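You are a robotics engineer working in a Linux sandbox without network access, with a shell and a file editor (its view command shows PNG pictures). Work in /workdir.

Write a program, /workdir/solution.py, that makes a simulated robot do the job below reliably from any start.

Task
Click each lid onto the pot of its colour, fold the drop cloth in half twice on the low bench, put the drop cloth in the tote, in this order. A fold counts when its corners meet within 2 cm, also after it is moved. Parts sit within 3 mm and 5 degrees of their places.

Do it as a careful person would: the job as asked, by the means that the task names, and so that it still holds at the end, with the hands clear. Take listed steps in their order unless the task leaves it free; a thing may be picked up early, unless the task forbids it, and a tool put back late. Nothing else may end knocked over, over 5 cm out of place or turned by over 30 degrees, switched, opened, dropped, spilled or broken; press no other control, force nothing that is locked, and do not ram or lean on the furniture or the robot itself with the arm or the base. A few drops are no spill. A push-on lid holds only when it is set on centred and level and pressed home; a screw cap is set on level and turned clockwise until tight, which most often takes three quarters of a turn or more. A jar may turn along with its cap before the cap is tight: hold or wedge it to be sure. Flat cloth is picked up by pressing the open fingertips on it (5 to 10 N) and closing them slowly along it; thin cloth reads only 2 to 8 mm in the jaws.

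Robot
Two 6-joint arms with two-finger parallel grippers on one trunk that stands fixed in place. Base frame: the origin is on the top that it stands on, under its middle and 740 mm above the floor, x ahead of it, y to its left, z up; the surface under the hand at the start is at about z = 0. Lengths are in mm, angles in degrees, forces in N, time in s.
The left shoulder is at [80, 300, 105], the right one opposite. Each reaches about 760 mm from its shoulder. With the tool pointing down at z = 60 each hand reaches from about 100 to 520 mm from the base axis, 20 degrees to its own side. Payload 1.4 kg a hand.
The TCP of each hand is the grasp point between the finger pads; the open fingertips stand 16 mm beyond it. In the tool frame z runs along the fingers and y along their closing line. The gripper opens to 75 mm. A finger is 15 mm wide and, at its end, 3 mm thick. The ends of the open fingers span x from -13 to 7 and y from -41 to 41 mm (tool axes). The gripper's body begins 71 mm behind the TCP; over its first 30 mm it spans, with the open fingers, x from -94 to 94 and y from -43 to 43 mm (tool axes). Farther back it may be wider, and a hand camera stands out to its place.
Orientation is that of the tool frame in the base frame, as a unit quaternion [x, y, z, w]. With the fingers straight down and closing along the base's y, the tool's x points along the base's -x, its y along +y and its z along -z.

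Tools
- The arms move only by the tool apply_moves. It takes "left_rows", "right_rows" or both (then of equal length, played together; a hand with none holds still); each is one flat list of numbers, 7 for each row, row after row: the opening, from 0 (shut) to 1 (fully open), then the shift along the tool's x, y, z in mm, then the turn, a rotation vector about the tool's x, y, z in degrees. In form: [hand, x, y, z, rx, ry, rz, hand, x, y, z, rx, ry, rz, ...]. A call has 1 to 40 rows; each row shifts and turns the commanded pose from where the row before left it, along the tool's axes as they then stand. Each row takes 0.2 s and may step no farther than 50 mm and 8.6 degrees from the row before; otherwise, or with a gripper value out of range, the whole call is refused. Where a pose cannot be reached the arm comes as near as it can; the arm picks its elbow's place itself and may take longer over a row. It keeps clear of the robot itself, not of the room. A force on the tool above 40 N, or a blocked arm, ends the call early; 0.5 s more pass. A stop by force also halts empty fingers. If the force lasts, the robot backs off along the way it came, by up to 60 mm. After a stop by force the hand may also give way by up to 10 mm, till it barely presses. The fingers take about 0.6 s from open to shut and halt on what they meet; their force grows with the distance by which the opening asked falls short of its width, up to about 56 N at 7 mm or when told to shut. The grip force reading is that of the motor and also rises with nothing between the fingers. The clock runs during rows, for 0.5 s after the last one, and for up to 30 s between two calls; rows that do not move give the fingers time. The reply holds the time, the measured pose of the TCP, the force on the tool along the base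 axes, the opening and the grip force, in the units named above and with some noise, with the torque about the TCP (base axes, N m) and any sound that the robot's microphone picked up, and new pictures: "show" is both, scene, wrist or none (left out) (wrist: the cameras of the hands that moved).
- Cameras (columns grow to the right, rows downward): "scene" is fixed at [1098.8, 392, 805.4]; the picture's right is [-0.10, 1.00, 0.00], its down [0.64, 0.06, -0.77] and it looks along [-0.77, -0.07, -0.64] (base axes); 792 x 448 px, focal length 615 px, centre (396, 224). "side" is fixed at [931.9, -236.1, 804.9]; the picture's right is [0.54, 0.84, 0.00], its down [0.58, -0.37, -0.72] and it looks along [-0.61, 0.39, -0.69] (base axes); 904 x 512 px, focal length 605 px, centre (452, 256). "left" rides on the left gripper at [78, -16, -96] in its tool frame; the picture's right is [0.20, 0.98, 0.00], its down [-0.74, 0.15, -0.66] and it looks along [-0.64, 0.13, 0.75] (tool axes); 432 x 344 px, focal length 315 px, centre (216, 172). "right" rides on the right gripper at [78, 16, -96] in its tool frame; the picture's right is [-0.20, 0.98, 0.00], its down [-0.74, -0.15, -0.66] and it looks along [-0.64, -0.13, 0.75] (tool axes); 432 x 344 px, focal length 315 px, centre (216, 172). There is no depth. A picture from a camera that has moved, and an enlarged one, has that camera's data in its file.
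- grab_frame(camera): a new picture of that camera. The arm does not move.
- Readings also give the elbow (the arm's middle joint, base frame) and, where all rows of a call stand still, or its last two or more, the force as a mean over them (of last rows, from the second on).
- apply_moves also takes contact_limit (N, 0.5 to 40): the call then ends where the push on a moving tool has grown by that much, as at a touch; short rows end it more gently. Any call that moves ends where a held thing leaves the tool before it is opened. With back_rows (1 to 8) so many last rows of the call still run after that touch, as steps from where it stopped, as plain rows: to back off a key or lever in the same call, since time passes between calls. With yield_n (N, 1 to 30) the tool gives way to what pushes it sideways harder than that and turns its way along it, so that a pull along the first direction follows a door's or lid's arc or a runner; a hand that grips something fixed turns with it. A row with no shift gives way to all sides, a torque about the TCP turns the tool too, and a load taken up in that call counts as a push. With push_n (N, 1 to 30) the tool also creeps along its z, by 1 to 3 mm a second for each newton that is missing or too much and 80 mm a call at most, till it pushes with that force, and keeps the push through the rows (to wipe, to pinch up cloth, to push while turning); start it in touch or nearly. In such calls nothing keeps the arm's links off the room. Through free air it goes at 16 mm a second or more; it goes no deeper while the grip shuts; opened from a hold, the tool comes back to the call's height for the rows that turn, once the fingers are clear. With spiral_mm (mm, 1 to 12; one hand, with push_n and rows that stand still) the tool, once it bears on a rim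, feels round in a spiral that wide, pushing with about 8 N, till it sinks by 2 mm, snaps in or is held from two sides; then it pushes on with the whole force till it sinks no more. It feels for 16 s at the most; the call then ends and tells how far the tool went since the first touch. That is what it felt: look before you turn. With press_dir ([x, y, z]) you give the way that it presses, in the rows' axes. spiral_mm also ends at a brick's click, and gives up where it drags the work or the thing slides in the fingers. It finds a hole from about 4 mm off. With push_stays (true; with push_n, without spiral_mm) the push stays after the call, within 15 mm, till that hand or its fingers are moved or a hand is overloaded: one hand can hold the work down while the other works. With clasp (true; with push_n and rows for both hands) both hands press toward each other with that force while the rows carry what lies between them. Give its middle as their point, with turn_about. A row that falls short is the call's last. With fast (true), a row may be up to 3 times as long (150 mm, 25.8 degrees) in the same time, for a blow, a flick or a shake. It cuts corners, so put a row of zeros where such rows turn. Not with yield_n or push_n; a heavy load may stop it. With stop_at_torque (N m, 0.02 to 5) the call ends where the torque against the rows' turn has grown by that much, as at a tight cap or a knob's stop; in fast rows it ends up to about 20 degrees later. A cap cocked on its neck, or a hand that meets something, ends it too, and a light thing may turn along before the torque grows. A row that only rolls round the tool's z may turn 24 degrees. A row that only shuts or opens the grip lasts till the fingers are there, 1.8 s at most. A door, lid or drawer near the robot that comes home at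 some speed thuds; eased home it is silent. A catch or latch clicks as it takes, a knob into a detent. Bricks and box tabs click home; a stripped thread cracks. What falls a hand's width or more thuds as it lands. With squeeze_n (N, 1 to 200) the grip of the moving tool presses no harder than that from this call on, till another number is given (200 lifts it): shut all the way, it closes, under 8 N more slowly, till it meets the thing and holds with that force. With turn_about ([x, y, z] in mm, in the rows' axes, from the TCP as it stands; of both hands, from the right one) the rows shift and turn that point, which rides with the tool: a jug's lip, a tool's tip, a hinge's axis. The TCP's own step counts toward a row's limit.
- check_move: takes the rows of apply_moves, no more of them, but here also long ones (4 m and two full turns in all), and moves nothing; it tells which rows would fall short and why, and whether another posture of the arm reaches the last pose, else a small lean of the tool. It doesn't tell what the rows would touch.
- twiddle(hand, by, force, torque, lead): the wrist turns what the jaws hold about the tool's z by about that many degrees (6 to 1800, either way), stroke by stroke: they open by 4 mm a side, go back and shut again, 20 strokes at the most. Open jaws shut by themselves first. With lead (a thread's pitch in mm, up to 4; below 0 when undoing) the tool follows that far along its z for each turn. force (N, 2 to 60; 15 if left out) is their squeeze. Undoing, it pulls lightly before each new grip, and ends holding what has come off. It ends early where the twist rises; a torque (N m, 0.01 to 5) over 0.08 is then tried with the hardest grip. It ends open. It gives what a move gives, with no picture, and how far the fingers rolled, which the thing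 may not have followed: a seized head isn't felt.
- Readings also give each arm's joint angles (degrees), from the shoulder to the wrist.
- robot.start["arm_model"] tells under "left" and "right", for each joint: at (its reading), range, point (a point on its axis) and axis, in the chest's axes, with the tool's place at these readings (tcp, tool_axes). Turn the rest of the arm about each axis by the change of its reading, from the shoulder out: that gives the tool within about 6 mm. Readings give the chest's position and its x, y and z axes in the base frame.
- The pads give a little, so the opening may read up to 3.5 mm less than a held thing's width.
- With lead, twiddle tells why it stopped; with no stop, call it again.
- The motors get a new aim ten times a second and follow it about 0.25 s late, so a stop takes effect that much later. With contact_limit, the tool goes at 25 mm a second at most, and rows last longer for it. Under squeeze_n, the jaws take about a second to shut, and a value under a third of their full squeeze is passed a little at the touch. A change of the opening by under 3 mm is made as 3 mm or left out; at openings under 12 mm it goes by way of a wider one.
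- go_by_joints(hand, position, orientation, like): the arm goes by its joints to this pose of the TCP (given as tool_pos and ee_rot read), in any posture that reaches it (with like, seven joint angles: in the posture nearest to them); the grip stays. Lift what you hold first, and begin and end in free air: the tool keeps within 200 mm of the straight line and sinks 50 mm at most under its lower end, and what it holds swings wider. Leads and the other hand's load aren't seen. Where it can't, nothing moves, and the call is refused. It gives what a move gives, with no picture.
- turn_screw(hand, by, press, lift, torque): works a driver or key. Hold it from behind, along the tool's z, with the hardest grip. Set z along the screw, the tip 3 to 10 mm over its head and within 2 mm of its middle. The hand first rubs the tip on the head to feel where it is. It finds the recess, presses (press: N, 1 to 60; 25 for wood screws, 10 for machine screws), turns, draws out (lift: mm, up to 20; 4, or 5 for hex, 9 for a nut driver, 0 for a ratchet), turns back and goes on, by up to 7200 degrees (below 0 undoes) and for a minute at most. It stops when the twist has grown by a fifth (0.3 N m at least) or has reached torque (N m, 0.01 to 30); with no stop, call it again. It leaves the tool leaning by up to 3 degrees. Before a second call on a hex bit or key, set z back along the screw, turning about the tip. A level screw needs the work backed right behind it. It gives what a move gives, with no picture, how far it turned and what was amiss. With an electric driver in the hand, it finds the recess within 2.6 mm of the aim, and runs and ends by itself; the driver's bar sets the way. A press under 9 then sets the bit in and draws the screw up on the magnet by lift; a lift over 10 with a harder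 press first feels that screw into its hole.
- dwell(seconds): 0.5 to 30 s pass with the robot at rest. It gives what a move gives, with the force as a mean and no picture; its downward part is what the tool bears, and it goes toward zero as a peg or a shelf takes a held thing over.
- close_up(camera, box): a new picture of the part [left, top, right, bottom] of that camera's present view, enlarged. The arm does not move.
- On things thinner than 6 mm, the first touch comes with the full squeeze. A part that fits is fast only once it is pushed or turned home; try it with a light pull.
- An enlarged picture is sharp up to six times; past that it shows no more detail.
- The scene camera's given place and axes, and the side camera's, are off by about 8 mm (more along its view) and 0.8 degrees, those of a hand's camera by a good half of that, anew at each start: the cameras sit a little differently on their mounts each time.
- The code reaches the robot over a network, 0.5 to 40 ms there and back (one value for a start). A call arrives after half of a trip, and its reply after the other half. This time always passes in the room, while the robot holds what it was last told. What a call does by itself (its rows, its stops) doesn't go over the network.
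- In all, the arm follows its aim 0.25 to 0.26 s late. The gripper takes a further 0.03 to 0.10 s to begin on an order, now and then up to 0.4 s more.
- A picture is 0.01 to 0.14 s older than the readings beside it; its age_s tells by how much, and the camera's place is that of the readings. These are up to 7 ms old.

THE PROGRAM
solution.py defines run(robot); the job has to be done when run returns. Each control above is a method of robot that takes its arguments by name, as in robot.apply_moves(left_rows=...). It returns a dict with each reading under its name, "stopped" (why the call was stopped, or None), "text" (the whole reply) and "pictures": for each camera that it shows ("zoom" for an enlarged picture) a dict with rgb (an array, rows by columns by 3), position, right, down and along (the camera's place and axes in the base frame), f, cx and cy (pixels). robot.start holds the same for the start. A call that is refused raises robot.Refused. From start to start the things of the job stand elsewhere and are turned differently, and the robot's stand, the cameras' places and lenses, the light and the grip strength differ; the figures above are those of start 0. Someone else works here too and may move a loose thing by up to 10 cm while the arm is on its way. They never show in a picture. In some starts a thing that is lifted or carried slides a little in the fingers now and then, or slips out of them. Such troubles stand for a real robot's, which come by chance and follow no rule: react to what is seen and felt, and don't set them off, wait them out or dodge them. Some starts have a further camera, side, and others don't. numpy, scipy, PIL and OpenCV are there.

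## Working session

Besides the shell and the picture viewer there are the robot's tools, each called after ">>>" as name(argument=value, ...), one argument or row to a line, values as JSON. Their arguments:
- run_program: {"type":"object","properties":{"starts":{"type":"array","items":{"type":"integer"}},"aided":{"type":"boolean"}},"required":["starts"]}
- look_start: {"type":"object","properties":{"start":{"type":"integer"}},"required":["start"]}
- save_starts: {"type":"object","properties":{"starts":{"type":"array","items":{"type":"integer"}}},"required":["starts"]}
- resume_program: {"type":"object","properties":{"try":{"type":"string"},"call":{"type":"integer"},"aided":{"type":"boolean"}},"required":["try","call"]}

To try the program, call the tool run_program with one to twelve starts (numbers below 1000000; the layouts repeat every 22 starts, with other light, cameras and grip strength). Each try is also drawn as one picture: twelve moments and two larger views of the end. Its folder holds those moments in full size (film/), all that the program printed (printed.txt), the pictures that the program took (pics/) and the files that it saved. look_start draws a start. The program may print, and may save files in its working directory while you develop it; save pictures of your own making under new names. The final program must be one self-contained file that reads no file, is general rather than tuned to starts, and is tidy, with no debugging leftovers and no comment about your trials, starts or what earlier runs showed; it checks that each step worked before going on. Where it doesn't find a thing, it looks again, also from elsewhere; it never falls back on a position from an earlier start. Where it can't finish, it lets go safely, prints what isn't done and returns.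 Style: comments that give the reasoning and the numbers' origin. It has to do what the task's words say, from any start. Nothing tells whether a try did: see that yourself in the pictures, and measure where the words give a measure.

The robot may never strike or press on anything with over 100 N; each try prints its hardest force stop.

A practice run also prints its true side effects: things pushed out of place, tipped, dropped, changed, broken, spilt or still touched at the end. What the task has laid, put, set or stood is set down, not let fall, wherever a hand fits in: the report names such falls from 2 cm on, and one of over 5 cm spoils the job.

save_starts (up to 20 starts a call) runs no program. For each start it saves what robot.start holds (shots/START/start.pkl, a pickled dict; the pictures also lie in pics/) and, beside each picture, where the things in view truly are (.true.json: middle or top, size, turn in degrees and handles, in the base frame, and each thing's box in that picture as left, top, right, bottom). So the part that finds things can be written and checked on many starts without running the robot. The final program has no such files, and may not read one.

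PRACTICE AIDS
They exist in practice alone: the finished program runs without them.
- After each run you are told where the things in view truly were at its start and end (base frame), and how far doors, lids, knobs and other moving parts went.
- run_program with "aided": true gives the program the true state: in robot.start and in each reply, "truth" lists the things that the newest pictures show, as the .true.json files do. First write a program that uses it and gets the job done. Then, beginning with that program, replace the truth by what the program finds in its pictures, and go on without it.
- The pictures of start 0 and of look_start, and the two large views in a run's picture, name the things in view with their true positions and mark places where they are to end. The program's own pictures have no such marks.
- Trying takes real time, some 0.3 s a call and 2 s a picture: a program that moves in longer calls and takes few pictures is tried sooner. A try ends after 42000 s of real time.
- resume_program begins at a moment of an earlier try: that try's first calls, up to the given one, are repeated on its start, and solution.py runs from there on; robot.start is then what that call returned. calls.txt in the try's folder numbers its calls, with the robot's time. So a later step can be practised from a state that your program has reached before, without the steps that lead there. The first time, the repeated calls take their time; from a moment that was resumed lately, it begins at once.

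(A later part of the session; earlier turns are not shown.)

```bash
cd /workdir; sh dev/r.sh 121_start96 330 402 200 | head -70; cat runs/121_start96/printed.txt | cut -c1-300 | head; cat dev/pv2.py | head -40
```

```text
331: stack 0.91 ([516.2 24.7] in -124  0.00 hems [3 0.5]) expected [540.3 17.7 1 ]
334: stack 0.30 ([526 -0.3] in -135  0.00 hems [0.4 0.4]) expected [516.2 24.7 1 ]
337: stack 0.89 ([523.2 25.7] in -125  0.00 hems [3 0.]) expected [516.2 24.7 1 ]
340: stack 0.25 ([523.1 -0.8] in -125  0.00 hems [0.8 0.4]) expected [523.2 25.7 1 ]
340: pinch left ([523.2 25.7] in -125  0.00 hems [3 0.]) yaw -44.66 lean 30.00
343: pressed [ 46.6 -27.2 41.9] [-4.6,2.5,22.8] level -0.58
349: stack 0.00 ([487.9 -9.6] in -125  0.00 hems [0 0.2]) expected [523.2 25.7 1 ]
352: stack 0.09 ([441.3 -45.6] in -137  0.00 hems [-1.2 0.7]) expected [523.2 25.7 1 ]
355: stack 0.00 ([487.9 -9.6] in -125  0.00 hems [0 1.1]) expected [523.2 25.7 1 ]
355: pinch left ([523.2 25.7] in -125  0.00 hems [3 0.]) yaw -49.66 lean 30.00
359: pressed [ 1.5 -0.3 2.1] [-2.8,0.6,7.9] level -6.00
362: shut [514.2 9.8 3.7] 0.00 42.60
367: stack 0.18 ([509.5 8.7] in -106  0.00 hems [1.6 1.7]) expected [523.2 25.7 1 ]
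370: stack 0.18 ([432.6 -27.1] in -105  0.00 hems [-0.3 2.4]) expected [523.2 25.7 1 ]
373: stack 0.20 ([510.8 3.7] in -115  0.00 hems [1.4 1.7]) expected [523.2 25.7 1 ]
373: pinch left ([523.2 25.7] in -125  0.00 hems [3 0.]) yaw -44.66 lean 25.00
377: pressed [-0.1 -1.3 0.7] [-4.6,2.1,6.6] level -3.45
380: shut [516.6 14.6 2.9] 0.00 38.20
385: stack 0.00 ([487.9 -9.6] in -125  0.00 hems [0 0.]) expected [523.2 25.7 1 ]
388: stack 0.06 ([427.6 -27.1] in -112  0.00 hems [0.2 2.3]) expected [523.2 25.7 1 ]
391: stack 0.00 ([487.8 -9.6] in -125  0.00 hems [0 0.2]) expected [523.2 25.7 1 ]
391: pinch left ([523.2 25.7] in -125  0.00 hems [3 0.]) yaw -54.66 lean 30.00
395: pressed [ 1 -0.6 1.9] [-4.3,2.6,8.2] level -5.87
398: shut [513.2 6.9 3.6] 0.00 42.60
400: TROUBLE a corner of the cloth is not to be had 
401: ## trouble t=695 [[308,-42,29],[353,-366,2],[355,-365,1],[311,-34,13]] sides [328 2 334 18] [('r',3,3,3.1,'r')]
401: frame [300 -28.3 0 ] 10.00 cost 40.28
401: frame [250 -38.3 0 ] -60.00 cost 2.46
saved lids after own call 48
saved short after own call 208
saved nipped after own call 263
saved once after own call 312
saved short after own call 707
saved nipped after own call 754
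saved once after own call 818
limit
from kept import *
ims=[]
for a in sys.argv[2:]:
    st,cs=a.split(':');S=shots(sys.argv[1]+'_start'+st)
    for c in cs.split(','):
        s=min((s for s in S if s.hand),key=lambda s:abs(s.call-int(c)));im=cv2.resize(s.rgb,(360,287)).copy()
        ims.append(label(im,s.name[4:]))
sheet(ims,5,'/workdir/view/a.png')
```

```bash
cd /workdir/dev; python3 pv2.py 121 96:331,334,337,340,349,367,837,840,845,856 101:800,810,820,828,834; cd ..; grep -n "class Tote" -A42 src/*.py | cut -d- -f3- | cut -c1-150; grep -n "def hand_bulk" -B2 -A50 src/a_core.py | cut -c1-150; cat dev/kept.py | head -40
```

```text
src/c_sight.py:213:class Tote(Body):
    HALF, HEIGHT, WALL, FLOOR = np.array([155.0, 120]), 60.0, 6.0, 4.0
    GIVE = [50, 50, 0.3, 0.1 * DEG, 0.1 * DEG, 20 * DEG]

    def outline(self, eye):
        parts = []
        for k, out in enumerate(RING[::12]):
            way = np.cross(UP, out)
            wall, length = self.HALF[k % 2], self.HALF[1 - k % 2]
            z = 0 if eye @ out > wall else self.HEIGHT
            points = out * wall + z * UP + np.linspace(-0.8, 0.8, 16)[:, None] * length * way
            parts.append((points, 0 * points + way, 0 * points + out))
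        return parts

    @classmethod
    def pattern(cls, towards):
        x, y = grid(np.linspace(-1, 1, 5), np.linspace(-1, 1, 5))
        edge = np.maximum(np.abs(x), np.abs(y)) == 1
        inside = np.c_[np.c_[x, y] * (cls.HALF - 12), 0 * x + cls.HEIGHT]
        outside = np.c_[np.c_[x, y] * (cls.HALF + 12), 0 * x][edge]
        outside[outside @ towards < 0, 2] = cls.HEIGHT
        return inside, outside

    def hides(self, points, eye):
        return np.zeros(len(points), bool)

    def distance(self, points):
        """To the walls: a hand may go inside."""
        yaw = heading(self.axes[:, 0])
        solid = box_distance(points, self.place, yaw, np.r_[self.HALF, self.HEIGHT])
        hollow = box_distance(points, self.place, yaw, np.r_[self.HALF - self.WALL, 999])
        above = np.maximum(points[..., 2] - self.HEIGHT, 0)
        return np.maximum(solid, np.where(hollow < 0, np.hypot(hollow, above), -np.inf))


def pattern_fit(shot, colour, kind, places, yaw=0.0):
    """How well such a thing at each of these places explains the picture, up to 1."""
    axes = turn(2, yaw)
    inside, outside = kind.pattern(unit((shot.place - places.mean(0)) * [1, 1, 0]) @ axes)
    score = shot.scores[colour]
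    return (shot.sample(score, places[:, None] + inside @ axes.T).mean(1)
            - shot.sample(score, places[:, None] + outside @ axes.T).mean(1))

299-        return np.cross(axes, levers) @ self.push / STIFFNESS
300-
301:    def hand_bulk(self, opening):
302-        """Spheres (x, y, z, radius; tool axes) that fill fingers, body and camera."""
303-        spheres = [(78, -16 * self.side, -100, 17), (40, -8 * self.side, -110, 10),
304-                   (-44, 0, -105, 34), (-44, 0, -150, 34)]
305-        for sign in (-1, 1):
306-            # A finger is a wedge: (z, its two edges in x, its thickness).
307-            for z, back, front, thick in ((14.5, 0, 5, 3), (6, -6, 5, 5), (-4, -13, 4, 7),
308-                                          (-18, -23, 2, 11), (-35, -36, -2, 18),
309-                                          (-55, -62, -8, 26)):
310-                for x in (back, front):
311-                    spheres.append((x, sign * (opening + thick) / 2, z, thick / 2))
312-            spheres += [(x, sign * y, -80, 13) for x in (-80, -45, -10)
313-                        for y in (20, max(40, opening / 2 + 22))]
314-        return np.array(spheres, float)
315-
316-    def bulk(self, q, opening=None):
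317-        """Centres and radii of spheres that fill the arm; the links' come first."""
318-        points, axes, tool = self.chain(q)
319-        shoulder, elbow, pitch, wrist = (points[..., i, :] for i in (1, 2, 3, 4))
320-        links = [shoulder + (elbow - shoulder) * t for t in (0, 0.25, 0.5, 0.75, 1)]
321-        links += [elbow + (pitch - elbow) * t for t in (0.25, 0.5, 0.75, 1)]
322-        links += [wrist, wrist + 50 * axes[..., 4, :]]
323-        hand = self.hand_bulk(self.grip * JAW if opening is None else opening)
324-        placed = points[..., 6:, :] + hand[:, :3] @ np.swapaxes(tool, -1, -2)
325-        radii = np.r_[50, 40, 40, 42, 52, 45, 42, 42, 48, 36, 36, hand[:, 3]]
326-        return np.concatenate([np.stack(links, -2), placed], -2), radii
327-
328-
329-LINK_SPHERES = 11
330-# The spheres of Arm.bulk in convex groups: links, the hand's body, then the two fingers.
331-ARM_PARTS = [np.r_[0:5], np.r_[4:9], np.r_[8:11], np.r_[9:11, 13:15, 27:33, 45:51],
332-             np.r_[11:13], np.r_[15:27], np.r_[33:45]]
333-
import sys,glob,pickle,numpy as np,cv2
sys.path.insert(0,'/workdir/dev')
import lib
from cam import sheet
np.set_printoptions(precision=1,suppress=True,linewidth=170)
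def shots(pat):
    out=[]
    for f in sorted(glob.glob('/workdir/runs/'+pat+'*/kept.pkl')):
        h=open(f,'rb')
        while True:
            try: d=pickle.load(h)
            except EOFError: break
            s=lib.Shot.__new__(lib.Shot);s.__dict__.update(d);s.size=np.array(s.rgb.shape[1::-1])
            s.hidden=np.unpackbits(d['hidden'])[:s.size.prod()].reshape(s.rgb.shape[:2]);s.name=f.split('/')[-2].replace('_start','/')+':%d'%s.call
            out.append(s)
    return out
def label(im,t): cv2.putText(im,t,(3,12),0,.42,(255,0,255),1);return im
```

View /workdir/view/a.png

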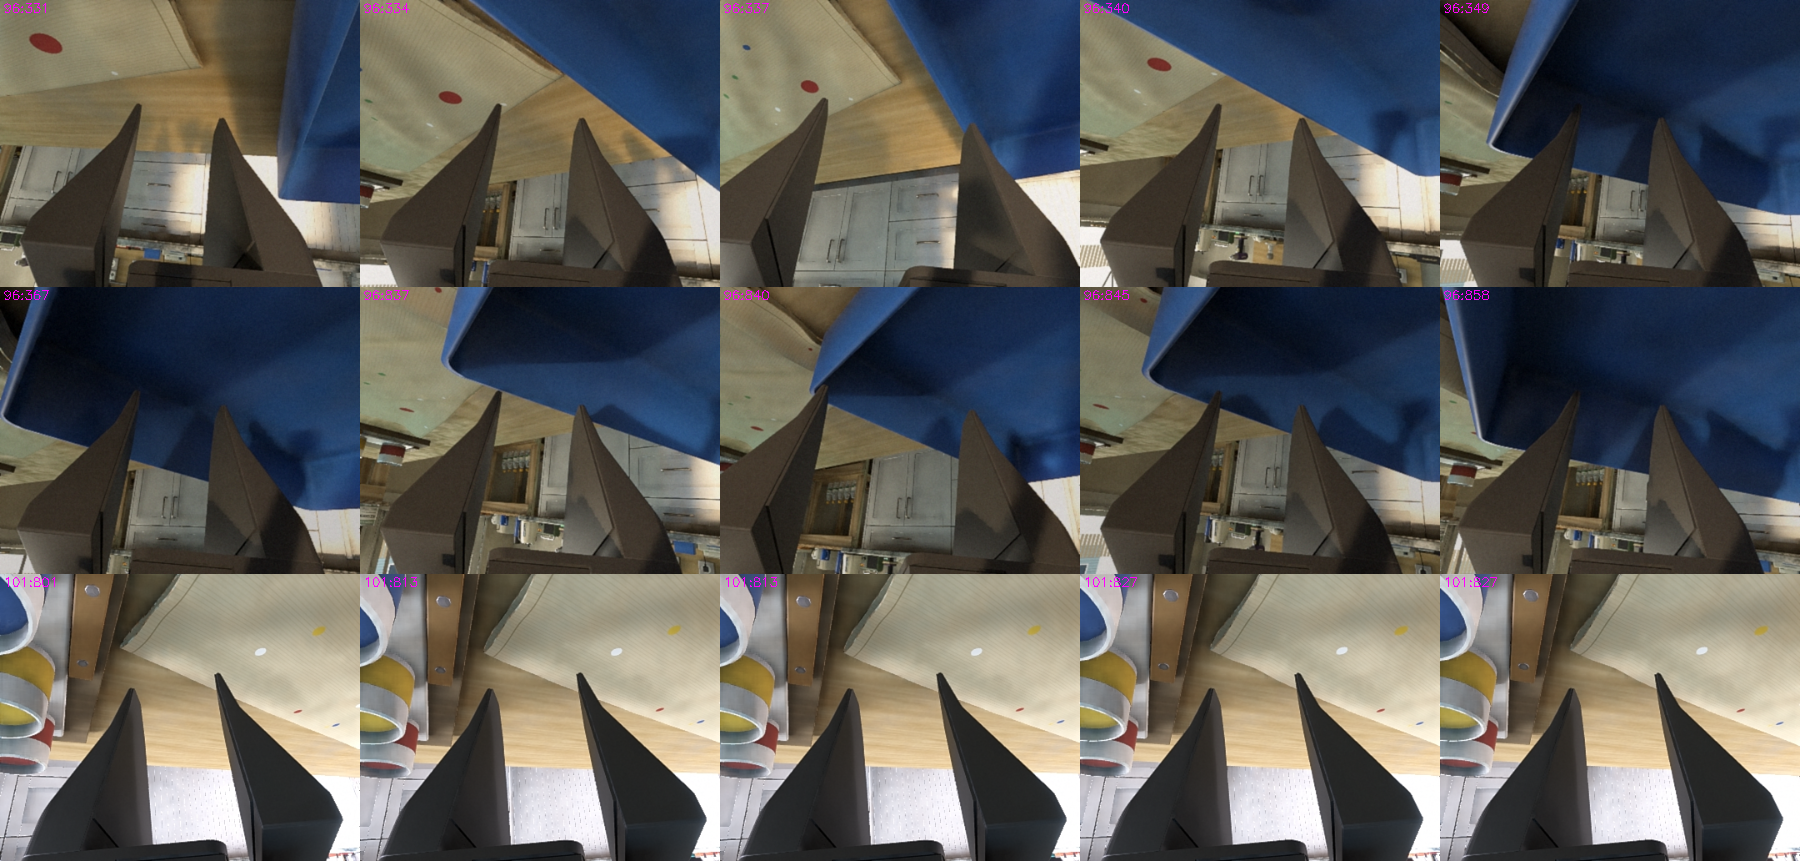

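```bash
cd /workdir; grep -n "def find_tote" -A32 src/*.py | cut -d- -f3- | cut -c1-160; grep -n "def park" -A32 src/*.py | cut -d- -f3- | cut -c1-160;  grep -n "def dip" -A16 src/*.py | cut -d- -f3- | cut -c1-160; grep -n "def fixed_shots" -A25 src/*.py | cut -d- -f3- | cut -c1-160; cat dev/devtools.py | cut -c1-170 | head -120
```

```text
src/d_survey.py:332:    def find_tote(self, around):
        """Whether the fixed cameras show the tote about there."""
        shots = self.fixed_shots(box_corners(around + 30 * UP, [280, 260, 30]))
        found, sure = max((seek_tote(shot, around) for shot in shots), key=lambda pair: pair[1],
                          default=(None, 0))
        if sure > 0.5:
            self.things = [thing for thing in self.things if thing is not self.tote] + [found]
            self.tote = found
            for shot in shots:
                for reach in (20, 10, 4):
                    seen = match_all(shot, [found], reach)
                    adjust(self.sightings + seen, [found.pose, *self.cameras.values()], 2)
                self.sightings += seen
        note('tote', sure, found and found.place)
        return sure > 0.5

    def survey(self):
        """Finds the things, and on them the errors of the cameras and the arms, from scratch."""
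        self.pots, self.lids, self.tote, self.sightings, self.things = {}, {}, None, [], [Clutter]
        for errors in (*self.cameras.values(), self.left.errors, self.right.errors):
            errors.value[:] = 0
        x, y = grid(np.arange(200, 651, 75), np.arange(-600, 851, 75))
        self.park(np.c_[x, y, 0 * x])
        shots = self.fixed_shots()
        board = densest(shots, ("red", "yellow", "green"), 110)
        tote = densest(shots, ("blue",), 90)
        self.park(np.vstack([square_round(board, 160, 40, 20), square_round(tote, 150, 100, 30)]))

        shots = self.fixed_shots(box_corners(board + 30 * UP, [260, 220, 30]))
        for shot in sorted(shots, key=lambda s: s.mm_per_pixel(board) / s.axes[2, 2] ** 2):
            self.add_shot(shot, 45, board)
        if self.pots:
            board = at_height(np.mean([body.place for body in self.bodies], 0), 0)
src/d_survey.py:199:    def park(self, points, arms=None):
        """Draws the arms in, out of the fixed cameras' way to these points, and aside if the
        other arm has cloth to swing."""
        for arm in arms or self.arms:
            yaws, postures = grid(np.arange(0, 121, 15) * arm.side, np.arange(3))
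            bends = np.array([[-32, 12, -10], [-12, -8, -10], [15, -20, -10]])[postures]
            q = arm.true_angles(np.c_[yaws, bends, 0 * yaws, 0 * yaws] * DEG)
            q = np.vstack([arm.q, q[self.is_free(arm, q)]])
            cost = self.blocked(arm, q, points) + 0.012 * norm(q - arm.q)
            cost += (arm.forward(q)[0][:, 2] < 135) | (q[:, 0] * arm.side < -5 * DEG)
            cost += bool(self.other(arm).hold) * (q[:, 0] * arm.side < 38 * DEG)
            for k in np.argsort(cost)[:12]:
                if k == 0:
                    break
                path = self.route(arm, q[k])
                if path is not None and self.follow({arm: path}, 260):
                    break

    # -- calibration ----------------------------------------------------------

    def refit(self, rounds=3):
        unknowns = {u: None for s in self.sightings for u in (*s.shot.twists, *s.body.twists)}
        if unknowns:
            adjust(self.sightings, list(unknowns), rounds)

    def align(self, shot, reach, others=()):
        """Lays a new picture on the known things, from up to so many mm off. Gives the
        sightings that fit, and leaves the shot's own pose there."""
        own = shot.play if isinstance(shot, HandShot) else shot.errors
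        give, before = own.give, own.value.copy()
        if isinstance(shot, HandShot):
            own.give = np.full(6, max(reach / 25, 0.3) * DEG)
        if reach > 14:
src/e_lids.py:147:    def dip(self, arm, depth):
        """Lowers the hand by the shoulder alone. That arc is nearly upright, and no other
        joint stirs in its friction."""
        step = depth / -arm.jacobian(arm.q, arm.tip)[2, 1]
        lead = np.sign(depth) * arm.friction(arm.q)[1]
        aim = arm.aim + np.eye(6)[1] * (step + lead - arm.lead[1])
        arm.lead[1] = lead
        self.send({arm: np.linspace(arm.aim, aim, 6)[1:]})

    def set_lid_on(self, arm, held, pot, yaw):
        """Centres the lid just above the rim and lets it down, till it drops over the rim."""
        for _ in range(5):
            for _ in range(6):
                shift = self.off_pot(arm, held, pot) + 3.5 * UP
                tilt = norm(held.axes[:2, 2])
                if tilt > 3.2 * DEG or norm(shift) > 7:
                    self.straight(arm, *held.level_at(held.place + shift + UP, yaw), speed=30)
src/d_survey.py:159:    def fixed_shots(self, points=None):
        """A picture from each fixed camera, enlarged to these points if any are given."""
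        shots = []
        for name, wide in self.wide.items():
            if points is None:
                picture = self.robot.grab_frame(camera=name)["pictures"][name]
            else:
                wide.update()
                box = wide.box_round(points)
                if not box:
                    continue
                picture = self.robot.close_up(camera=name, box=box)["pictures"]["zoom"]
            shots.append(FixedShot(picture, wide.errors, self.arms))
        return shots

    def hand_shot(self, arm):
        """A row at rest lets the arm settle, and gives picture and readings together."""
        self.take(self.robot.apply_moves(**{arm.name + "_rows": [arm.grip] + [0.0] * 6},
                                         show="wrist"))
        return HandShot(self.reply["pictures"][arm.name], arm, self.other(arm))

    def enlarge(self, shot, points):
        """A new picture of a hand's camera, of just these points of its last one."""
        box = shot.box_round(points)
        if not box:
            return shot
import pickle, time, traceback, sys, os
np.set_printoptions(precision=1, suppress=True, linewidth=170)
_take = Mover.take
def take(self, reply):
    _take(self, reply)
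    extra = [l for l in reply['text'].split('\n') if not any(l.startswith(a) for a in ('clock', 'stops so far', 'left_', 'right_', 'chest', 'left joints', 'right joints',
    if (extra or reply['stopped']) and not os.environ.get('QUIET'): note('   !', reply['clock'], reply['stopped'], [e[:150] for e in extra])
Mover.take = take
def slim(r):
    return dict(r, pictures={c: dict(p, rgb=int(p['rgb'].sum(dtype=np.int64))) for c, p in r.get('pictures', {}).items()})
class Recorder:
    def __init__(s, robot):
        s._r = robot; s.start = robot.start; s.Refused = robot.Refused; s.n = 0
        s._f = open('replies.pkl', 'wb'); pickle.dump(('start', {}, slim(robot.start)), s._f); s.truth = robot.start.get('truth')
    def __getattr__(s, name):
        def call(**k):
            r = getattr(s._r, name)(**k); s.n += 1; CALLS[0] = s.n
            pickle.dump((name, k, slim(r)), s._f); s._f.flush()
            if r.get('truth'): s.truth = r['truth']
            return r
        return call
def run(robot):
    main(robot if type(robot).__name__ == 'Replay' else Recorder(robot))
LOG = []
def note(*a):
    line = ' '.join('%.2f' % x if isinstance(x, float) else str(x) for x in a)
    if os.environ.get('QUIET'): return
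    if os.path.basename(os.getcwd()) == 'dev': print(line)
    else: open('notes.txt', 'a').write('%d: %s\n' % (CALLS[0], line))
CALLS = [0]
class _P(pickle.Pickler):
    def persistent_id(s, o):
        if isinstance(o, type) and globals().get(o.__name__) is o and o.__module__ == _P.__module__: return o.__name__
        if isinstance(o, Recorder): return 'robot'
def save(m, name='state', **more):
    m.__dict__.update(more)
    for s in [*m.wide.values(), *m.mounts.values()]: s.__dict__.pop('scores', None); s.__dict__.pop('tints', None)
    _P(open(name + '.pkl', 'wb')).dump(dict(m.__dict__, sightings=[])); print('saved', name, 'after own call', CALLS[0])
def load(robot, run, kind, name='state'):
    import glob
    class U(pickle.Unpickler):
        def persistent_load(s, n): return robot if n == 'robot' else globals()[n]
    d = U(open(glob.glob('/workdir/runs/%s*/%s.pkl' % (run, name))[0], 'rb')).load()
    m = kind.__new__(kind); m.__dict__.update(d)
    for u in m.cameras.values(): u.expected = u.value.copy(); u.give = u.give * 0.05
    return m
def cloth(m, text=''):
    t = [t for t in m.robot.truth if t['name'] == 'drop cloth']
    if not t: print(text, 'cloth not in view'); return None
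    c = np.array(t[0]['own_corners']); print(text, 't=%.0f' % m.reply['clock'], c.astype(int).tolist(), 'sides', norm(c - np.roll(c, -1, 0)), 'open', t[0]['lies_open'], '
def peek(m, text='', box=None):
    n = 'side' if 'side' in m.wide else 'scene'
    m.robot.grab_frame(camera=n); return cloth(m, text)
def keep(m, shot, tag=''):
    if os.path.basename(os.getcwd()) == 'dev' or not m.robot.truth: return
    t = [t for t in m.robot.truth if t['name'] == 'drop cloth']
    d = dict(rgb=shot.rgb, place=shot.place, axes=shot.axes, f=shot.f, centre=shot.centre, hidden=np.packbits(shot.hidden > 0), hand=isinstance(shot, HandShot), tag=tag, 
             corners=np.array(t[0]['own_corners']) if t else None, middle=t[0]['centre'] if t else None)
    pickle.dump(d, open('kept.pkl', 'ab'))
def _corner_repr(self):
    return '%s(%s in %.0f angle %.0f straight %.2f hems %s)' % ('Blunt' if self.blunt else 'Corner', self.place[:2], self.inward / DEG, self.angle / DEG, self.straight, s
Corner.__repr__ = _corner_repr
```

```bash
cd /workdir; sh dev/r.sh 121_start101 785 837 200 | head -40; echo; sh dev/r.sh 121_start106 690 779 200 | head -50; cat src/g_chart.py | cut -c1-160 | head -250
```

```text
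786: stack 0.81 ([438.3 8.3] in 119  0.00 hems [0.5 3 ]) expected [454.9 27.8 1 ]
789: stack 0.89 ([439.5 7.9] in 119  0.00 hems [0.2 3 ]) expected [438.3 8.3 1 ]
789: pinch right ([439.5 7.9] in 119  0.00 hems [0.2 3 ]) yaw 33.60 lean 20.00
793: pressed [-0.1 0.6 2.4] [-3.0,-1.5,9.6] level 4.11
796: shut [423.8 40.8 4.3] 0.00 39.20
801: stack 0.88 ([437.5 5.5] in 117  0.00 hems [-0.5 3 ]) expected [439.5 7.9 1 ]
801: pinch right ([437.5 5.5] in 117  0.00 hems [-0.5 3 ]) yaw 34.03 lean 20.00
805: pressed [ 0.6 -0.4 3.3] [-2.1,-1.3,10.2] level 6.54
808: shut [420.8 42.5 4.1] 0.00 39.00
813: stack 0.89 ([436.3 6.4] in 118  0.00 hems [-0.6 3 ]) expected [437.5 5.5 1 ]
813: pinch right ([436.3 6.4] in 118  0.00 hems [-0.6 3 ]) yaw 32.12 lean 20.00
817: pressed [-0.2 -0.5 2.1] [-3.5,-1.4,10.7] level 3.23
822: shut [419.3 41.5 4.2] 0.70 1.00
827: stack 0.90 ([437.5 9.4] in 120  0.00 hems [-0.3 3 ]) expected [436.3 6.4 1 ]
827: pinch right ([437.5 9.4] in 120  0.00 hems [-0.3 3 ]) yaw 32.51 lean 20.00
831: pressed [-0.3 0.5 2.8] [-1.7,-1.4,10.7] level 6.48
834: shut [420.1 41.8 4.5] 0.00 0.70
836: TROUBLE a corner of the cloth is not to be had 
837: ## trouble t=1562 [[234,85,26],[297,412,1],[296,410,3],[233,89,36]] sides [333 3 328 10] [('l',0,12,2.4,'r')]
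837: frame [250 128 0.] -20.00 cost 27.44
837: frame [210 68 0.] 60.00 cost 2.99

692: stack 0.90 ([214.4 112.8] in 34  0.00 hems [3 3.]) expected [215.4 115 1 ]
692: pinch left ([214.4 112.8] in 34  0.00 hems [3 3.]) yaw -55.49 lean 10.00
696: pressed [-1.6 1.2 0.6] [-1.2,1.3,7.6] level 4.41
699: shut [235.4 127.2 2.2] 1.90 47.70
700: # shut left tip [25.5 0.2 1.3] o 1.90 {0: [22,-4,0],3: [26,-11,18]}
702: behind 1743.5049 of 7033
702: # raised left tip [68.5 5.1 26.5] o 1.90 {0: [0,-3,0]}
709: pat left [16 1.6 1.7] [-0.2,-0.4,7.6]
715: stack 0.67 ([209.7 107.3] in 33  0.00 hems [3 3.]) expected [214.4 112.8 1 ]
715: pinch left ([209.7 107.3] in 33  0.00 hems [3 3.]) yaw -56.21 lean 10.00
718: pressed [-1.1 2.3 1.5] [0.5,0.3,10.0] level 6.81
721: shut [231.7 124.2 1.8] 1.90 57.90
722: # shut left tip [27.7 2.1 0.8] o 1.90 {0: [24,-2,0],3: [27,-9,18]}
724: behind 2060.7134 of 7053
724: # raised left tip [72.4 3.7 28.8] o 1.90 {0: [1,-1,0]}
731: pat left [16.9 1.5 1.9] [0.8,-0.5,9.2]
737: stack 0.62 ([203.2 107.8] in 30  0.00 hems [2.8 3 ]) expected [209.7 107.3 1 ]
737: pinch left ([203.2 107.8] in 30  0.00 hems [2.8 3 ]) yaw -57.03 lean 10.00
740: pressed [0.2 1.6 0.6] [0.5,0.9,10.6] level 4.27
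743: shut [224.1 121.3 2 ] 1.90 58.30
744: # shut left tip [24.9 1.2 1.1] o 1.90 {0: [22,-4,0],3: [26,-12,19]}
746: behind 1961.667 of 7011
746: # raised left tip [68.2 3.5 29.3] o 1.90 {0: [-3,-5,0]}
753: pat left [15.9 2.2 1.6] [-0.5,-0.3,7.7]
759: stack 0.73 ([199.9 98.2] in 35  0.00 hems [3 3.]) expected [203.2 107.8 1 ]
759: pinch left ([199.9 98.2] in 35  0.00 hems [3 3.]) yaw -60.03 lean 10.00
762: pressed [0.1 0.4 2.1] [-0.9,1.4,11.1] level 7.87
765: shut [225 114.8 2.3] 1.90 58.00
766: # shut left tip [30.3 -0.6 1.3] o 1.90 {0: [28,1,0],3: [29,-9,19]}
768: behind 1976.5063 of 7024
768: # raised left tip [75.7 1.2 30.1] o 1.90 {0: [2,2,0]}
775: pat left [16.6 0.9 2.3] [-0.8,1.1,9.9]
778: TROUBLE a corner of the cloth is not to be had 
779: ## trouble t=1327 [[198,101,1],[273,444,1],[272,442,5],[205,98,11]] sides [351 4 350 12] []


# ----------------------------------------------------------------------------
# Seeing the cloth on the bench
# ----------------------------------------------------------------------------

HEM = 9.0  # a dark stitch line runs this far inside each edge


def spread_of(places):
    return norm(places[:, None] - places).max(initial=0)


def middle_of(places):
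    """Halfway between the two places that lie farthest apart."""
    return places[list(divmod(norm(places[:, None] - places).argmax(), len(places)))].mean(0)


def shift_onto(few, many, guess):
    """The shift that lays a few corners on their like among many, if there is one near this guess."""
    shifts = (many[:, None] - few).reshape(-1, 3)
    misses = [norm((few + shift)[:, None] - many).min(1).mean() + norm(shift - guess) / 2 for shift in shifts]
    return shifts[np.argmin(misses)] if min(misses, default=np.inf) < 9 else guess


class Corner:
    """A corner of the cloth's outline; inward is the heading of its bisector. So much of each
    edge as blunt tells is missing next to the apex, where the tip is tucked under."""

    def __init__(self, place, inward, blunt=0.0):
        self.place, self.inward, self.blunt = at_height(place, 1.0), inward, blunt
        self.angle = 90 * DEG
        self.straight = 0.0  # the share of the worse edge that lies on a line
        self.hems = np.zeros(2)  # how dark the stitch lines are, right and left
        # In a stack, the ways from the apex to the corners of the top layer, of all that show
        # and of those that were covered. A lone corner lies 2 mm inside its outline's apex.
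        self.top = None
        self.tips = self.under = 2 * along(inward)[None]
        self.tuck = 0.0  # how far inside the meeting of its edges the top layer's bent tip lies
        self.height = 1.0  # at which a slanting view has to chart the top layer

    def edge(self, side):
        """The way along the right (-1) or left (1) edge, and the way out over it."""
        way = self.inward + side * self.angle / 2
        return along(way), along(way + side * np.pi / 2)

    @property
    def edges(self):
        return np.array([self.edge(side)[0] for side in (-1, 1)])

    def outermost(self, ways):
        return ways[(ways @ along(self.inward)).argmin()]

    @property
    def top_tip(self):
        return self.tips.mean(0) if self.top is None else self.top + self.tuck * along(self.inward)

    @property
    def lower_tips(self):
        return self.tips if self.top is None or self.tuck > 9 else self.tips[norm(self.tips - self.top) > 5]

    @property
    def known(self):
        return np.vstack([self.under, self.top_tip, self.tips])

    @property
    def pair(self):
        """The lower and the top corner in a stack of two. A covered one lies inside the top layer's
        edges; the place where it was last seen is no surer than the aim, so both count."""
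        top = self.top_tip
        jut = ((top - self.tips) @ self.edges.T).max(1)
        covered = top + np.clip(0.7 * (self.under[0] - top) @ self.edges.T, 0, 15) @ self.edges
        return np.array([self.tips[jut.argmax()] if jut.max() > 2.5 else covered, top])

    def cover(self, ways):
        """Notes the ways to covered corners; they cannot lie outside the outline."""
        self.under = np.maximum(ways @ self.edges.T, (self.tips @ self.edges.T).min(0, initial=0)) @ self.edges

    @property
    def rest(self):
        """The known corners but for the top layer's."""
        return np.vstack([self.under, self.lower_tips])

    @property
    def gap(self):
        """How far the top layer's corner lies from the farthest of the others."""
        return np.inf if self.top is None else norm(self.known - self.top_tip).max()

    @property
    def square(self):
        return abs(self.angle - 90 * DEG) < 14 * DEG and self.straight > 0.6

    @property
    def hemmed(self):
        """Only a true corner that lies about flat shows the stitch line along both edges."""
        return self.hems.min() > 0.013

    @property
    def flat(self):
        return self.hemmed and 55 < self.angle / DEG < 117 and self.straight > 0.25

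    @property
    def likely(self):
        """Worth a closer look; from afar the stitches are faint."""
        return self.flat or self.square and (self.hems.min() > 0.005 or self.hems.max() > 0.02)


class Chart:
    """A square of the bench as seen from above, drawn from one picture."""

    def __init__(self, shot, centre, half, room, step=1.0, z=1.0, on_blue=False):
        self.shot, self.step = shot, step
        count = len(np.arange(-half, half + 1, step))
        self.places = square_round(centre, half, step, z).reshape(count, count, 3)
        # Things up to the pots' and the tote's height may stand in the line of sight.
        way = shot.place - self.places
        self.seen = shot.sees(self.places)
        for up in (0,) if on_blue else (0, 30, 62):
            self.seen &= room(self.places + way * up / way[..., 2:]) > 4
        blur = max(0.6, 0.5 * step / shot.mm_per_pixel(centre))
        rgb = cv2.GaussianBlur(shot.rgb.astype(np.float32), (0, 0), blur)
        red, self.light, blue = (np.log(shot.sample(rgb[..., c], self.places) + 6) for c in range(3))
        # Cloth that faces up is about 0.25 paler than the wood. The weight of red is the one
        # at which the warm sun and its shadows cancel.
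        self.pale = blue - 0.75 * red
        self.pale -= self.level_of_wood()
        if on_blue:
            # Even in deep shade the tote is over twice as blue as it is red.
            self.pale = np.clip(0.11 + 0.4 * (0.7 - blue + red), 0, 0.25)
        self.cloth = np.clip((self.pale - 0.05) / 0.12, 0, 1) * self.seen
        self.bare = self.seen  # where an outline on the bench can be told

    def level_of_wood(self):
        """A plane through the commonest low values; sheen and lens shade tilt it."""
        if self.seen.sum() < 200:
            return 0.0
        offsets = (self.places - self.places.mean((0, 1)))[..., :2] / 100
        terms = np.dstack([offsets, np.ones(self.seen.shape)])
        level = np.percentile(self.pale[self.seen], 30)
        for _ in range(5):
            wood = self.seen & (np.abs(self.pale - level) < 0.08)
            a = terms[wood]
            level = terms @ np.linalg.solve(a.T @ a + np.diag([0.03, 0.03, 1e-6]) * (len(a) + 1),
                                            a.T @ self.pale[wood])
        return level

    def hide(self, place, way):
        """Leaves out the outline of cloth that hangs from this place and runs this way."""
        passing = self.places + (self.shot.place - self.places) * place[2] / self.shot.place[2]
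        self.bare = self.seen & ((passing - place) @ way < 0)
        self.cloth *= self.bare

    def at(self, image, points):
        index = (np.asarray(points) - self.places[0, 0]) / self.step
        return map_coordinates(image, [index[..., 0], index[..., 1]], float, order=1)

    def corner_fits(self, places, headings, lengths):
        """How well right angles at these places, facing these ways, part cloth from wood. An
        edge counts as far as both its sides are in view; 12 mm of it give a fit of 0.7."""
        fits = []
        for way in headings:
            sides = []
            for side in (-1, 1):
                ahead, out = Corner(UP, way).edge(side)
                edge = places[:, None] + lengths[:, None] * ahead
                inner, outer = edge - 3.5 * out, edge + 4 * out
                seen = self.at(self.bare, inner) * self.at(self.bare, outer)
                steps = (self.at(self.cloth, inner) - self.at(self.cloth, outer)) * seen
                beyond = places[:, None] + np.arange(-9, 4, 4)[:, None] * ahead + 4 * out
                sides.append(steps.sum(1) / (seen.sum(1) + 1.2) - 0.3 * self.at(self.cloth, beyond).mean(1))
            fits.append(np.minimum(*sides))
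        return np.array(fits)

    def stack(self, expected, reach):
        """The outline's corner where several layers lie on each other, or None."""
        places = square_round(expected.place, reach, max(1.5, reach / 35), 1.0)
        headings = expected.inward + np.arange(-21, 22, 3) * DEG
        fits = self.corner_fits(places, headings, np.arange(7, 56, 4))
        way, k = np.nonzero(fits > fits.max() - 0.06)
        close = norm(places[k] - places[fits.max(0).argmax()]) < 12
        corner = Corner(places[k[close]].mean(0), headings[way[close]].mean())
        corner.hems = np.array([self.stitches(corner, side) for side in (-1, 1)])
        corner.top, corner.tips, corner.under = expected.top, expected.tips, expected.under
        corner.tuck, corner.height = expected.tuck, expected.height
        note('stack', fits.max(), corner, 'expected', expected.place)
        # A ragged outline will do, if the stitch lines bear it out.
        return corner if fits.max() > (0.33 if corner.hems.min() > 0.0045 else 0.5) else None

    def missing(self, corner):
        """How much of a lone corner's tip is bent away."""
        return self.at(self.bare - self.cloth, corner.place + np.outer(np.arange(0.5, 26), along(corner.inward))).sum()

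    def anchor(self, outline):
        """Shifts an outline that was measured in another view, till its top layer's corner lies
        where this view has it. Where a layer juts out, the apex differs from view to view."""
        here = None if outline.top is None else self.top_corner(outline)
        note('anchor', None if here is None else (here - outline.top) @ turn(2, outline.inward))
        if here is not None and norm(here - outline.top) < 14:
            outline.place = outline.place + here - outline.top

    def shift_of_tips(self, outline, tips):
        """How much farther from its apex this view has a stack's outermost corners than another."""
        ways = along(outline.inward + np.array([-25, 25]) * DEG)
        here, there = (seen[(seen @ ways.T).argmin(0)].mean(0) for seen in (self.tips(outline), tips))
        note('tips shift', (here - there) @ turn(2, outline.inward))
        return (here - there) * (norm(here - there) < 14)

    def tips(self, outline):
        """The ways from a stack's apex to all corners that show. Even in the shade of those above
        it, a layer is lighter than what lies right beside its edge."""
        ahead, across = grid(np.arange(-18, 36, 0.75), np.arange(-45, 45, 0.75))
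        ways = np.c_[ahead, across, 0 * ahead] @ turn(2, outline.inward).T
        light, sides = self.light + 0.3 * self.pale, []
        for side, off in itertools.product((-1, 1), np.arange(-20, 21, 10) * DEG):
            way, out = Corner(UP, outline.inward + off).edge(side)
            edge = outline.place + ways[:, None] + np.outer(np.arange(2, 8), way)
            inner, near, far = (self.at(light, edge + k * out) for k in (-1, 1, 2.5))
            # Beside a stitch line or a soft shadow the light would go on changing.
            steps = np.clip((inner - near - np.abs(near - far)) / 0.06, -0.5, 1)
            sides.append((steps * self.at(self.bare, edge + 2.5 * out)).mean(1))
        fit = np.minimum(sides[:5], maximum_filter1d(sides[5:], 5, 0)).max(0)
        fit *= self.at(cv2.dilate(self.cloth, self.disc(7)), outline.place + ways) > 0.5
        fit = cv2.GaussianBlur(fit.reshape(72, 120), (0, 0), 0.5)
        peaks = (fit >= cv2.dilate(fit, np.ones((9, 9)))) & (fit > 0.74)
        return ways[peaks.ravel()] if peaks.any() else Corner(UP, outline.inward).tips

    def top_corner(self, outline):
        """The way from a stack's apex to its top layer's corner, or None if that is turned over
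        or far off. Of all the dark lines there, its two stitch lines are the innermost."""
        steps = np.arange(0, 95, 0.5)
        right, left = outline.edges
        apart = max(2.0, 2.2 * self.shot.mm_per_pixel(outline.place))
        fits = []
        for ahead, across in ((right, left), (left, right)):
            points = outline.place + steps[:, None, None] * ahead + steps[:, None] * across
            middle, *sides = (self.at(self.light, points + k * apart * across) for k in (0, -1, 1))
            dark = np.clip((np.minimum(*sides) - middle) / 0.03 - 0.3, 0, 1) * self.at(self.bare, points)
            # How well a wavy line runs on from each place, over the next 20 mm or so.
            fit = np.zeros_like(dark)
            for k in range(len(steps) - 2, -1, -1):
                fit[k] = 0.975 * maximum_filter1d(fit[k + 1], 1 + k % 2 * 2) + 0.025 * dark[k]
            fits.append(fit)
        fit = np.minimum(fits[0], fits[1].T)
        peaks = (fit >= cv2.dilate(fit, np.ones((13, 13)))) & (fit > 0.46)
        note('top fit', fit.max(), fit[peaks] * 100)
        if not peaks.any():
            return None
        # The fit peaks some 2.5 mm short of where the lines meet.
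        return (steps[max(np.argwhere(peaks), key=sum)] + 2.5 - HEM) @ [right, left]
```

```bash
cd /workdir; cat > dev/side_stat.py <<'E'
import glob,re
for f in sorted(glob.glob('/workdir/runs/1[012]*_start*/notes.txt')):
    L=open(f).read().split('\n'); on=False; out=[]
    for l in L:
        if ': pairs' in l: on=True; out.append('||')
        if not on: continue
        if 'TROUBLE' in l or '## side' in l or 'ANEW' in l: out.append('T' if 'TROUBLE' in l else 'ANEW' if 'ANEW' in l else 'OK'); on=False
        m=re.search(r'pinch (\w)',l)
        if m: out.append(' '+m[1])
        m=re.search(r'pressed \[.*?(-?[\d.]+) *\] .* level (-?[\d.]+)',l)
        if m: out.append('z%s/l%.0f'%(m[1],abs(float(m[2]))))
        m=re.search(r': shut \[.*\] ([\d.]+)',l)
        if m: out.append('o%s'%m[1][:3])
        m=re.search(r'# shut.*(\{.+\})',l)
        if m: out.append(re.sub(r'[ {}]|\d:','',m[1]))
        m=re.search(r'behind ([\d]+)',l)
        if m: out.append('b'+m[1])
    for seg in ' '.join(out).split('||'):
        if seg.count('/l')>2 or seg.endswith('T '): print(f.split('/')[-2].replace('_start','/'),seg[:420])
E
python3 dev/side_stat.py | head -50
cat > dev/t96.py <<'E'
import pickle,numpy as np
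h=open('/workdir/runs/121_start96/replies.pkl','rb');n=0;last=None
while True:
    try: name,k,r=pickle.load(h)
    except EOFError: break
    for t in r.get('truth') or []:
        if t['name']=='tote':
            s=str({a:b for a,b in t.items() if a in('centre','top','turn','yaw','turned')})
            if s!=last and 'top' in s: print(n,s); last=s
    if 338<=n<=346 and 'left_force' in r: print('  ',n,r['left_force'],r['left_tool_pos'])
    n+=1
E
python3 dev/t96.py | head -50
```

```text
117/66   l z-1.8/l4 o1.8 [32,11,1],[3,-3,0]  l z-1./l7 o1.8 [35,11,2],[16,2,0]  l z-1.6/l4 o2.2 [30,8,2],[-1,-3,0] b2264  l z-0.2/l8 o2.2 [38,7,1],[19,5,0] b3169 T 
117/72   r z0.8/l5 o2.2 [6,0,0],[31,-10,3] b2097  r z1.9/l7 o1.9 [29,3,0],[32,-9,3] b2529  r z0.6/l5 o2.2 [31,4,1],[32,-6,2] b22  l z-6.7/l5 o2.2 OK
117/75   l z-0.6/l3 o1.8 [26,6,11],[25,-6,17]  l z0.6/l6 o2.3 [24,4,12],[25,-6,19] b20  r z0.9/l4 o2.3 OK
117/82   l z-1./l4 o1.8 [26,-12,17],[27,4,7]  l z0.1/l6 o1.8 [32,-7,20],[33,1,10]  l z-1./l4 o1.8 [28,-5,17],[18,3,2]  l z0.4/l7 o1.8 [34,-8,20],[35,6,8] T 
117/86   r z3.7/l4 o1.4 [29,1,10],[30,5,0]  r z4.4/l7 o2.0 [32,10,17],[34,4,0] b2  l z-4.4/l4 o2.2 OK
121/101   l z2./l4 o2.7 [27,-2,0],[29,3,18] b2045  l z2.7/l7 o2.4 [25,1,0],[27,7,20] b1910  l z2.1/l4 o2.4 [28,-6,13],[28,-4,24] b10  r z2.4/l4 o0.0  r z3.3/l7 o0.0  r z2.1/l3 o0.7  r z2.8/l6 o0.0 T
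121/106   l z0.6/l4 o1.9 [22,-4,0],[26,-11,18] b1743  l z1.5/l7 o1.9 [24,-2,0],[27,-9,18] b2060  l z0.6/l4 o1.9 [22,-4,0],[26,-12,19] b1961  l z2.1/l8 o1.9 [28,1,0],[29,-9,19] b1976 T
121/88   l z-0.2/l4 o1.8 [7,-6,0],[36,-18,3] b2207  l z0.9/l7 o2.2 [34,-4,0],[33,-22,17] b32  r z1.3/l4 o2.3 OK
121/93   r z0.2/l4 o2.2 [26,1,1],[26,-2,9] b1769  r z1.1/l7 o2.9 [26,4,10],[25,-2,15] b0  l z1.3/l5 o2.6 OK
121/96   r z0.6/l4 o3.4 [28,2,19],[28,3,1] b1  l z41.9/l1  l z2.1/l6 o0.0  l z0.7/l3 o0.0  l z1.9/l6 o0.0 T 
121/96   r z0.6/l4 o2.9 [31,-4,25],[30,4,8] b68  l z3.5/l8 o0.0  l z1.8/l6 o0.0  l z0.4/l3 o0.0  l z1.9/l6 o0.0
0 {'top': [492.0, 191.0, 4.0], 'yaw': 97.0}
   338 [-0.9, 0.9, -0.3] [451.5, 60.0, 123.7]
339 {'top': [515.0, 173.0, 4.0], 'yaw': 102.0}
   339 [0.8, -0.3, 3.3] [499.6, 40.9, 76.1]
   340 [0.9, 0.0, 4.8] [500.8, 39.9, 75.9]
341 {'top': [550.0, 141.0, 4.0], 'yaw': 107.0}
   341 [-5.5, 4.3, 10.2] [543.0, 10.3, 73.6]
342 {'top': [571.0, 125.0, 4.0], 'yaw': 108.0}
   342 [-5.0, 2.8, 18.1] [565.0, -3.1, 70.1]
   343 [-4.6, 2.5, 22.8] [562.1, -1.2, 59.8]
   344 [-5.1, 3.7, 19.5] [564.8, -3.7, 70.1]
345 {'top': [572.0, 125.0, 4.0], 'yaw': 108.0}
   345 [-4.0, 1.5, 18.7] [565.2, -4.6, 70.4]
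   346 [0.8, -0.1, -1.0] [560.5, -4.0, 109.3]
360 {'top': [569.0, 123.0, 4.0], 'yaw': 108.0}
361 {'top': [566.0, 118.0, 4.0], 'yaw': 108.0}
362 {'top': [563.0, 117.0, 4.0], 'yaw': 108.0}
363 {'top': [563.0, 116.0, 4.0], 'yaw': 108.0}
378 {'top': [561.0, 114.0, 4.0], 'yaw': 108.0}
380 {'top': [561.0, 113.0, 4.0], 'yaw': 108.0}
381 {'top': [561.0, 109.0, 4.0], 'yaw': 109.0}
396 {'top': [559.0, 107.0, 4.0], 'yaw': 108.0}
397 {'top': [555.0, 103.0, 4.0], 'yaw': 108.0}
398 {'top': [555.0, 102.0, 4.0], 'yaw': 108.0}
399 {'top': [562.0, 108.0, 4.0], 'yaw': 109.0}
460 {'top': [575.0, 118.0, 4.0], 'yaw': 110.0}
461 {'top': [577.0, 120.0, 4.0], 'yaw': 111.0}
462 {'top': [578.0, 121.0, 4.0], 'yaw': 111.0}
465 {'top': [582.0, 161.0, 4.0], 'yaw': 103.0}
837 {'top': [582.0, 160.0, 4.0], 'yaw': 103.0}
838 {'top': [578.0, 154.0, 4.0], 'yaw': 103.0}
842 {'top': [578.0, 153.0, 4.0], 'yaw': 103.0}
844 {'top': [579.0, 152.0, 4.0], 'yaw': 104.0}
846 {'top': [588.0, 130.0, 4.0], 'yaw': 111.0}
848 {'top': [576.0, 130.0, 4.0], 'yaw': 112.0}
851 {'top': [564.0, 121.0, 4.0], 'yaw': 112.0}
869 {'top': [562.0, 119.0, 4.0], 'yaw': 112.0}
870 {'top': [559.0, 116.0, 4.0], 'yaw': 111.0}
871 {'top': [559.0, 115.0, 4.0], 'yaw': 111.0}
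872 {'top': [564.0, 119.0, 4.0], 'yaw': 112.0}
888 {'top': [562.0, 117.0, 4.0], 'yaw': 112.0}
891 {'top': [565.0, 120.0, 4.0], 'yaw': 113.0}
906 {'top': [564.0, 119.0, 4.0], 'yaw': 113.0}
907 {'top': [561.0, 117.0, 4.0], 'yaw': 112.0}
908 {'top': [561.0, 116.0, 4.0], 'yaw': 112.0}
909 {'top': [567.0, 118.0, 4.0], 'yaw': 113.0}
```

```bash
cd /workdir; cat > dev/tote_scan.py <<'E'
import pickle,glob,numpy as np
for f in sorted(glob.glob('/workdir/runs/121_*/replies.pkl')+glob.glob('/workdir/runs/11[0-7]_*/replies.pkl')):
    h=open(f,'rb');n=0;P=[]
    while True:
        try: name,k,r=pickle.load(h)
        except Exception: break
        for t in r.get('truth') or []:
            if t['name']=='tote' and 'top' in t: P.append((n,*t['top'][:2],t['yaw']))
        n+=1
    if len(P)<50: continue
    P=np.array(P);d=np.hypot(*(P[:,1:3]-P[0,1:3]).T);j=np.hypot(*np.diff(P[:,1:3],axis=0).T)
    print(f.split('/')[-2],n,'end %.0f max %.0f yaw %.0f'%(d[-1],d.max(),P[-1,3]-P[0,3]),[(int(P[k+1,0]),int(j[k])) for k in np.flatnonzero(j>7)][:8])
E
timeout 60 python3 dev/tote_scan.py; grep -n "def shortfall" -A8 src/a_core.py; grep -n "def for_tip" -A8 src/a_core.py;  grep -n "def room_in_joints" -A6 src/a_core.py; grep -n "def tool_axes" -A10 src/a_core.py; grep -n "self.slide(" src/*.py | cut -c1-170
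```

```text
110_start19 413 end 8 max 8 yaw -1 []
111_start19 90 end 0 max 0 yaw 0 []
112_start19 564 end 0 max 0 yaw 0 []
113_start19 94 end 0 max 0 yaw 0 []
114_start19 306 end 0 max 0 yaw 0 []
115_start19 157 end 0 max 0 yaw 0 []
116_start44 1272 end 0 max 0 yaw 0 []
116_start46 1195 end 12 max 12 yaw -1 []
116_start47 1353 end 0 max 0 yaw 0 []
116_start49 1271 end 8 max 8 yaw 0 []
116_start50 1302 end 0 max 0 yaw 0 []
116_start51 1286 end 2 max 2 yaw 0 []
116_start52 1324 end 1 max 1 yaw 0 []
116_start55 1413 end 9 max 10 yaw -2 []
116_start57 1273 end 0 max 0 yaw 0 []
116_start59 1362 end 6 max 6 yaw -1 []
116_start62 1315 end 0 max 0 yaw 0 []
116_start63 1380 end 0 max 0 yaw 0 []
117_start66 1113 end 0 max 0 yaw 0 []
117_start67 1141 end 0 max 0 yaw 0 []
117_start70 1123 end 0 max 0 yaw 0 []
117_start72 1105 end 5 max 5 yaw -1 []
117_start75 1104 end 0 max 0 yaw 0 []
117_start76 1133 end 13 max 13 yaw -1 []
117_start78 1144 end 0 max 0 yaw 0 []
117_start80 1035 end 0 max 0 yaw 0 []
117_start82 1157 end 0 max 0 yaw 0 []
117_start83 1067 end 0 max 0 yaw 0 []
117_start86 1060 end 0 max 0 yaw 0 []
117_start87 1102 end 0 max 0 yaw 0 []
121_start101 920 end 0 max 0 yaw 0 []
121_start106 1034 end 0 max 0 yaw 0 []
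121_start107 995 end 0 max 0 yaw 0 []
121_start88 942 end 0 max 0 yaw 0 []
121_start89 963 end 0 max 0 yaw 0 []
121_start90 938 end 3 max 3 yaw 0 []
121_start91 925 end 0 max 0 yaw 0 []
121_start92 967 end 20 max 20 yaw 2 [(962, 20)]
121_start93 576 end 9 max 9 yaw -1 []
121_start95 752 end 0 max 0 yaw 0 []
121_start96 911 end 105 max 114 yaw 16 [(339, 29), (341, 47), (342, 26), (399, 9), (460, 16), (465, 40), (838, 7), (846, 23)]
121_start99 921 end 0 max 0 yaw 0 []
88:def shortfall(value, wanted, least):
89-    """A cost that grows as a value falls below what is wanted; endless below the least."""
90-    return np.where(value < least, np.inf, np.maximum(wanted - value, 0))
91-
92-
93-def box_corners(centre, half):
94-    signs = np.array(list(itertools.product((-1, 1), repeat=3)))
95-    return np.asarray(centre, float) + signs * half
96-
248:    def for_tip(self, tip, tool):
249-        return self.inverse(tip - tool @ TIP, tool)
250-
251-    def true_angles(self, reading):
252-        offset, slope = self.errors.value[:12].reshape(2, 6)
253-        return reading + offset + slope * (reading - USUAL_POSTURE)
254-
255-    def read_angles(self, q):
256-        offset, slope = self.errors.value[:12].reshape(2, 6)
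277:    def room_in_joints(self, q):
278-        """The least angle to a joint's end; negative where q is out of reach."""
279-        reading = self.read_angles(q)
280-        room = np.minimum(reading - self.low, self.high - reading).min(-1)
281-        return np.where(np.isnan(room), -1.0, room)
282-
283-    def friction(self, q):
78:def tool_axes(yaw, lean=0.0, swing=0.0):
79-    """The hand turned by yaw about the vertical, its tips leant ahead about the
80-    closing line and swung sideways."""
81-    return turn(2, yaw) @ turn(1, -np.asarray(lean, float)) @ turn(0, swing) @ DOWN
82-
83-
84-def grid(*axes):
85-    return [a.ravel() for a in np.meshgrid(*axes, indexing="ij")]
86-
87-
88-def shortfall(value, wanted, least):
src/e_lids.py:261:            if self.slide(arm, lid.place + Lid.HEIGHT * lid.axes[:, 2] + 0.1 * shift, shift, 5,
src/j_stow.py:83:            if self.slide(self.near, packet.origin + LAYER * UP, shifts[k], 12, cloth=self.drapes(35),
```

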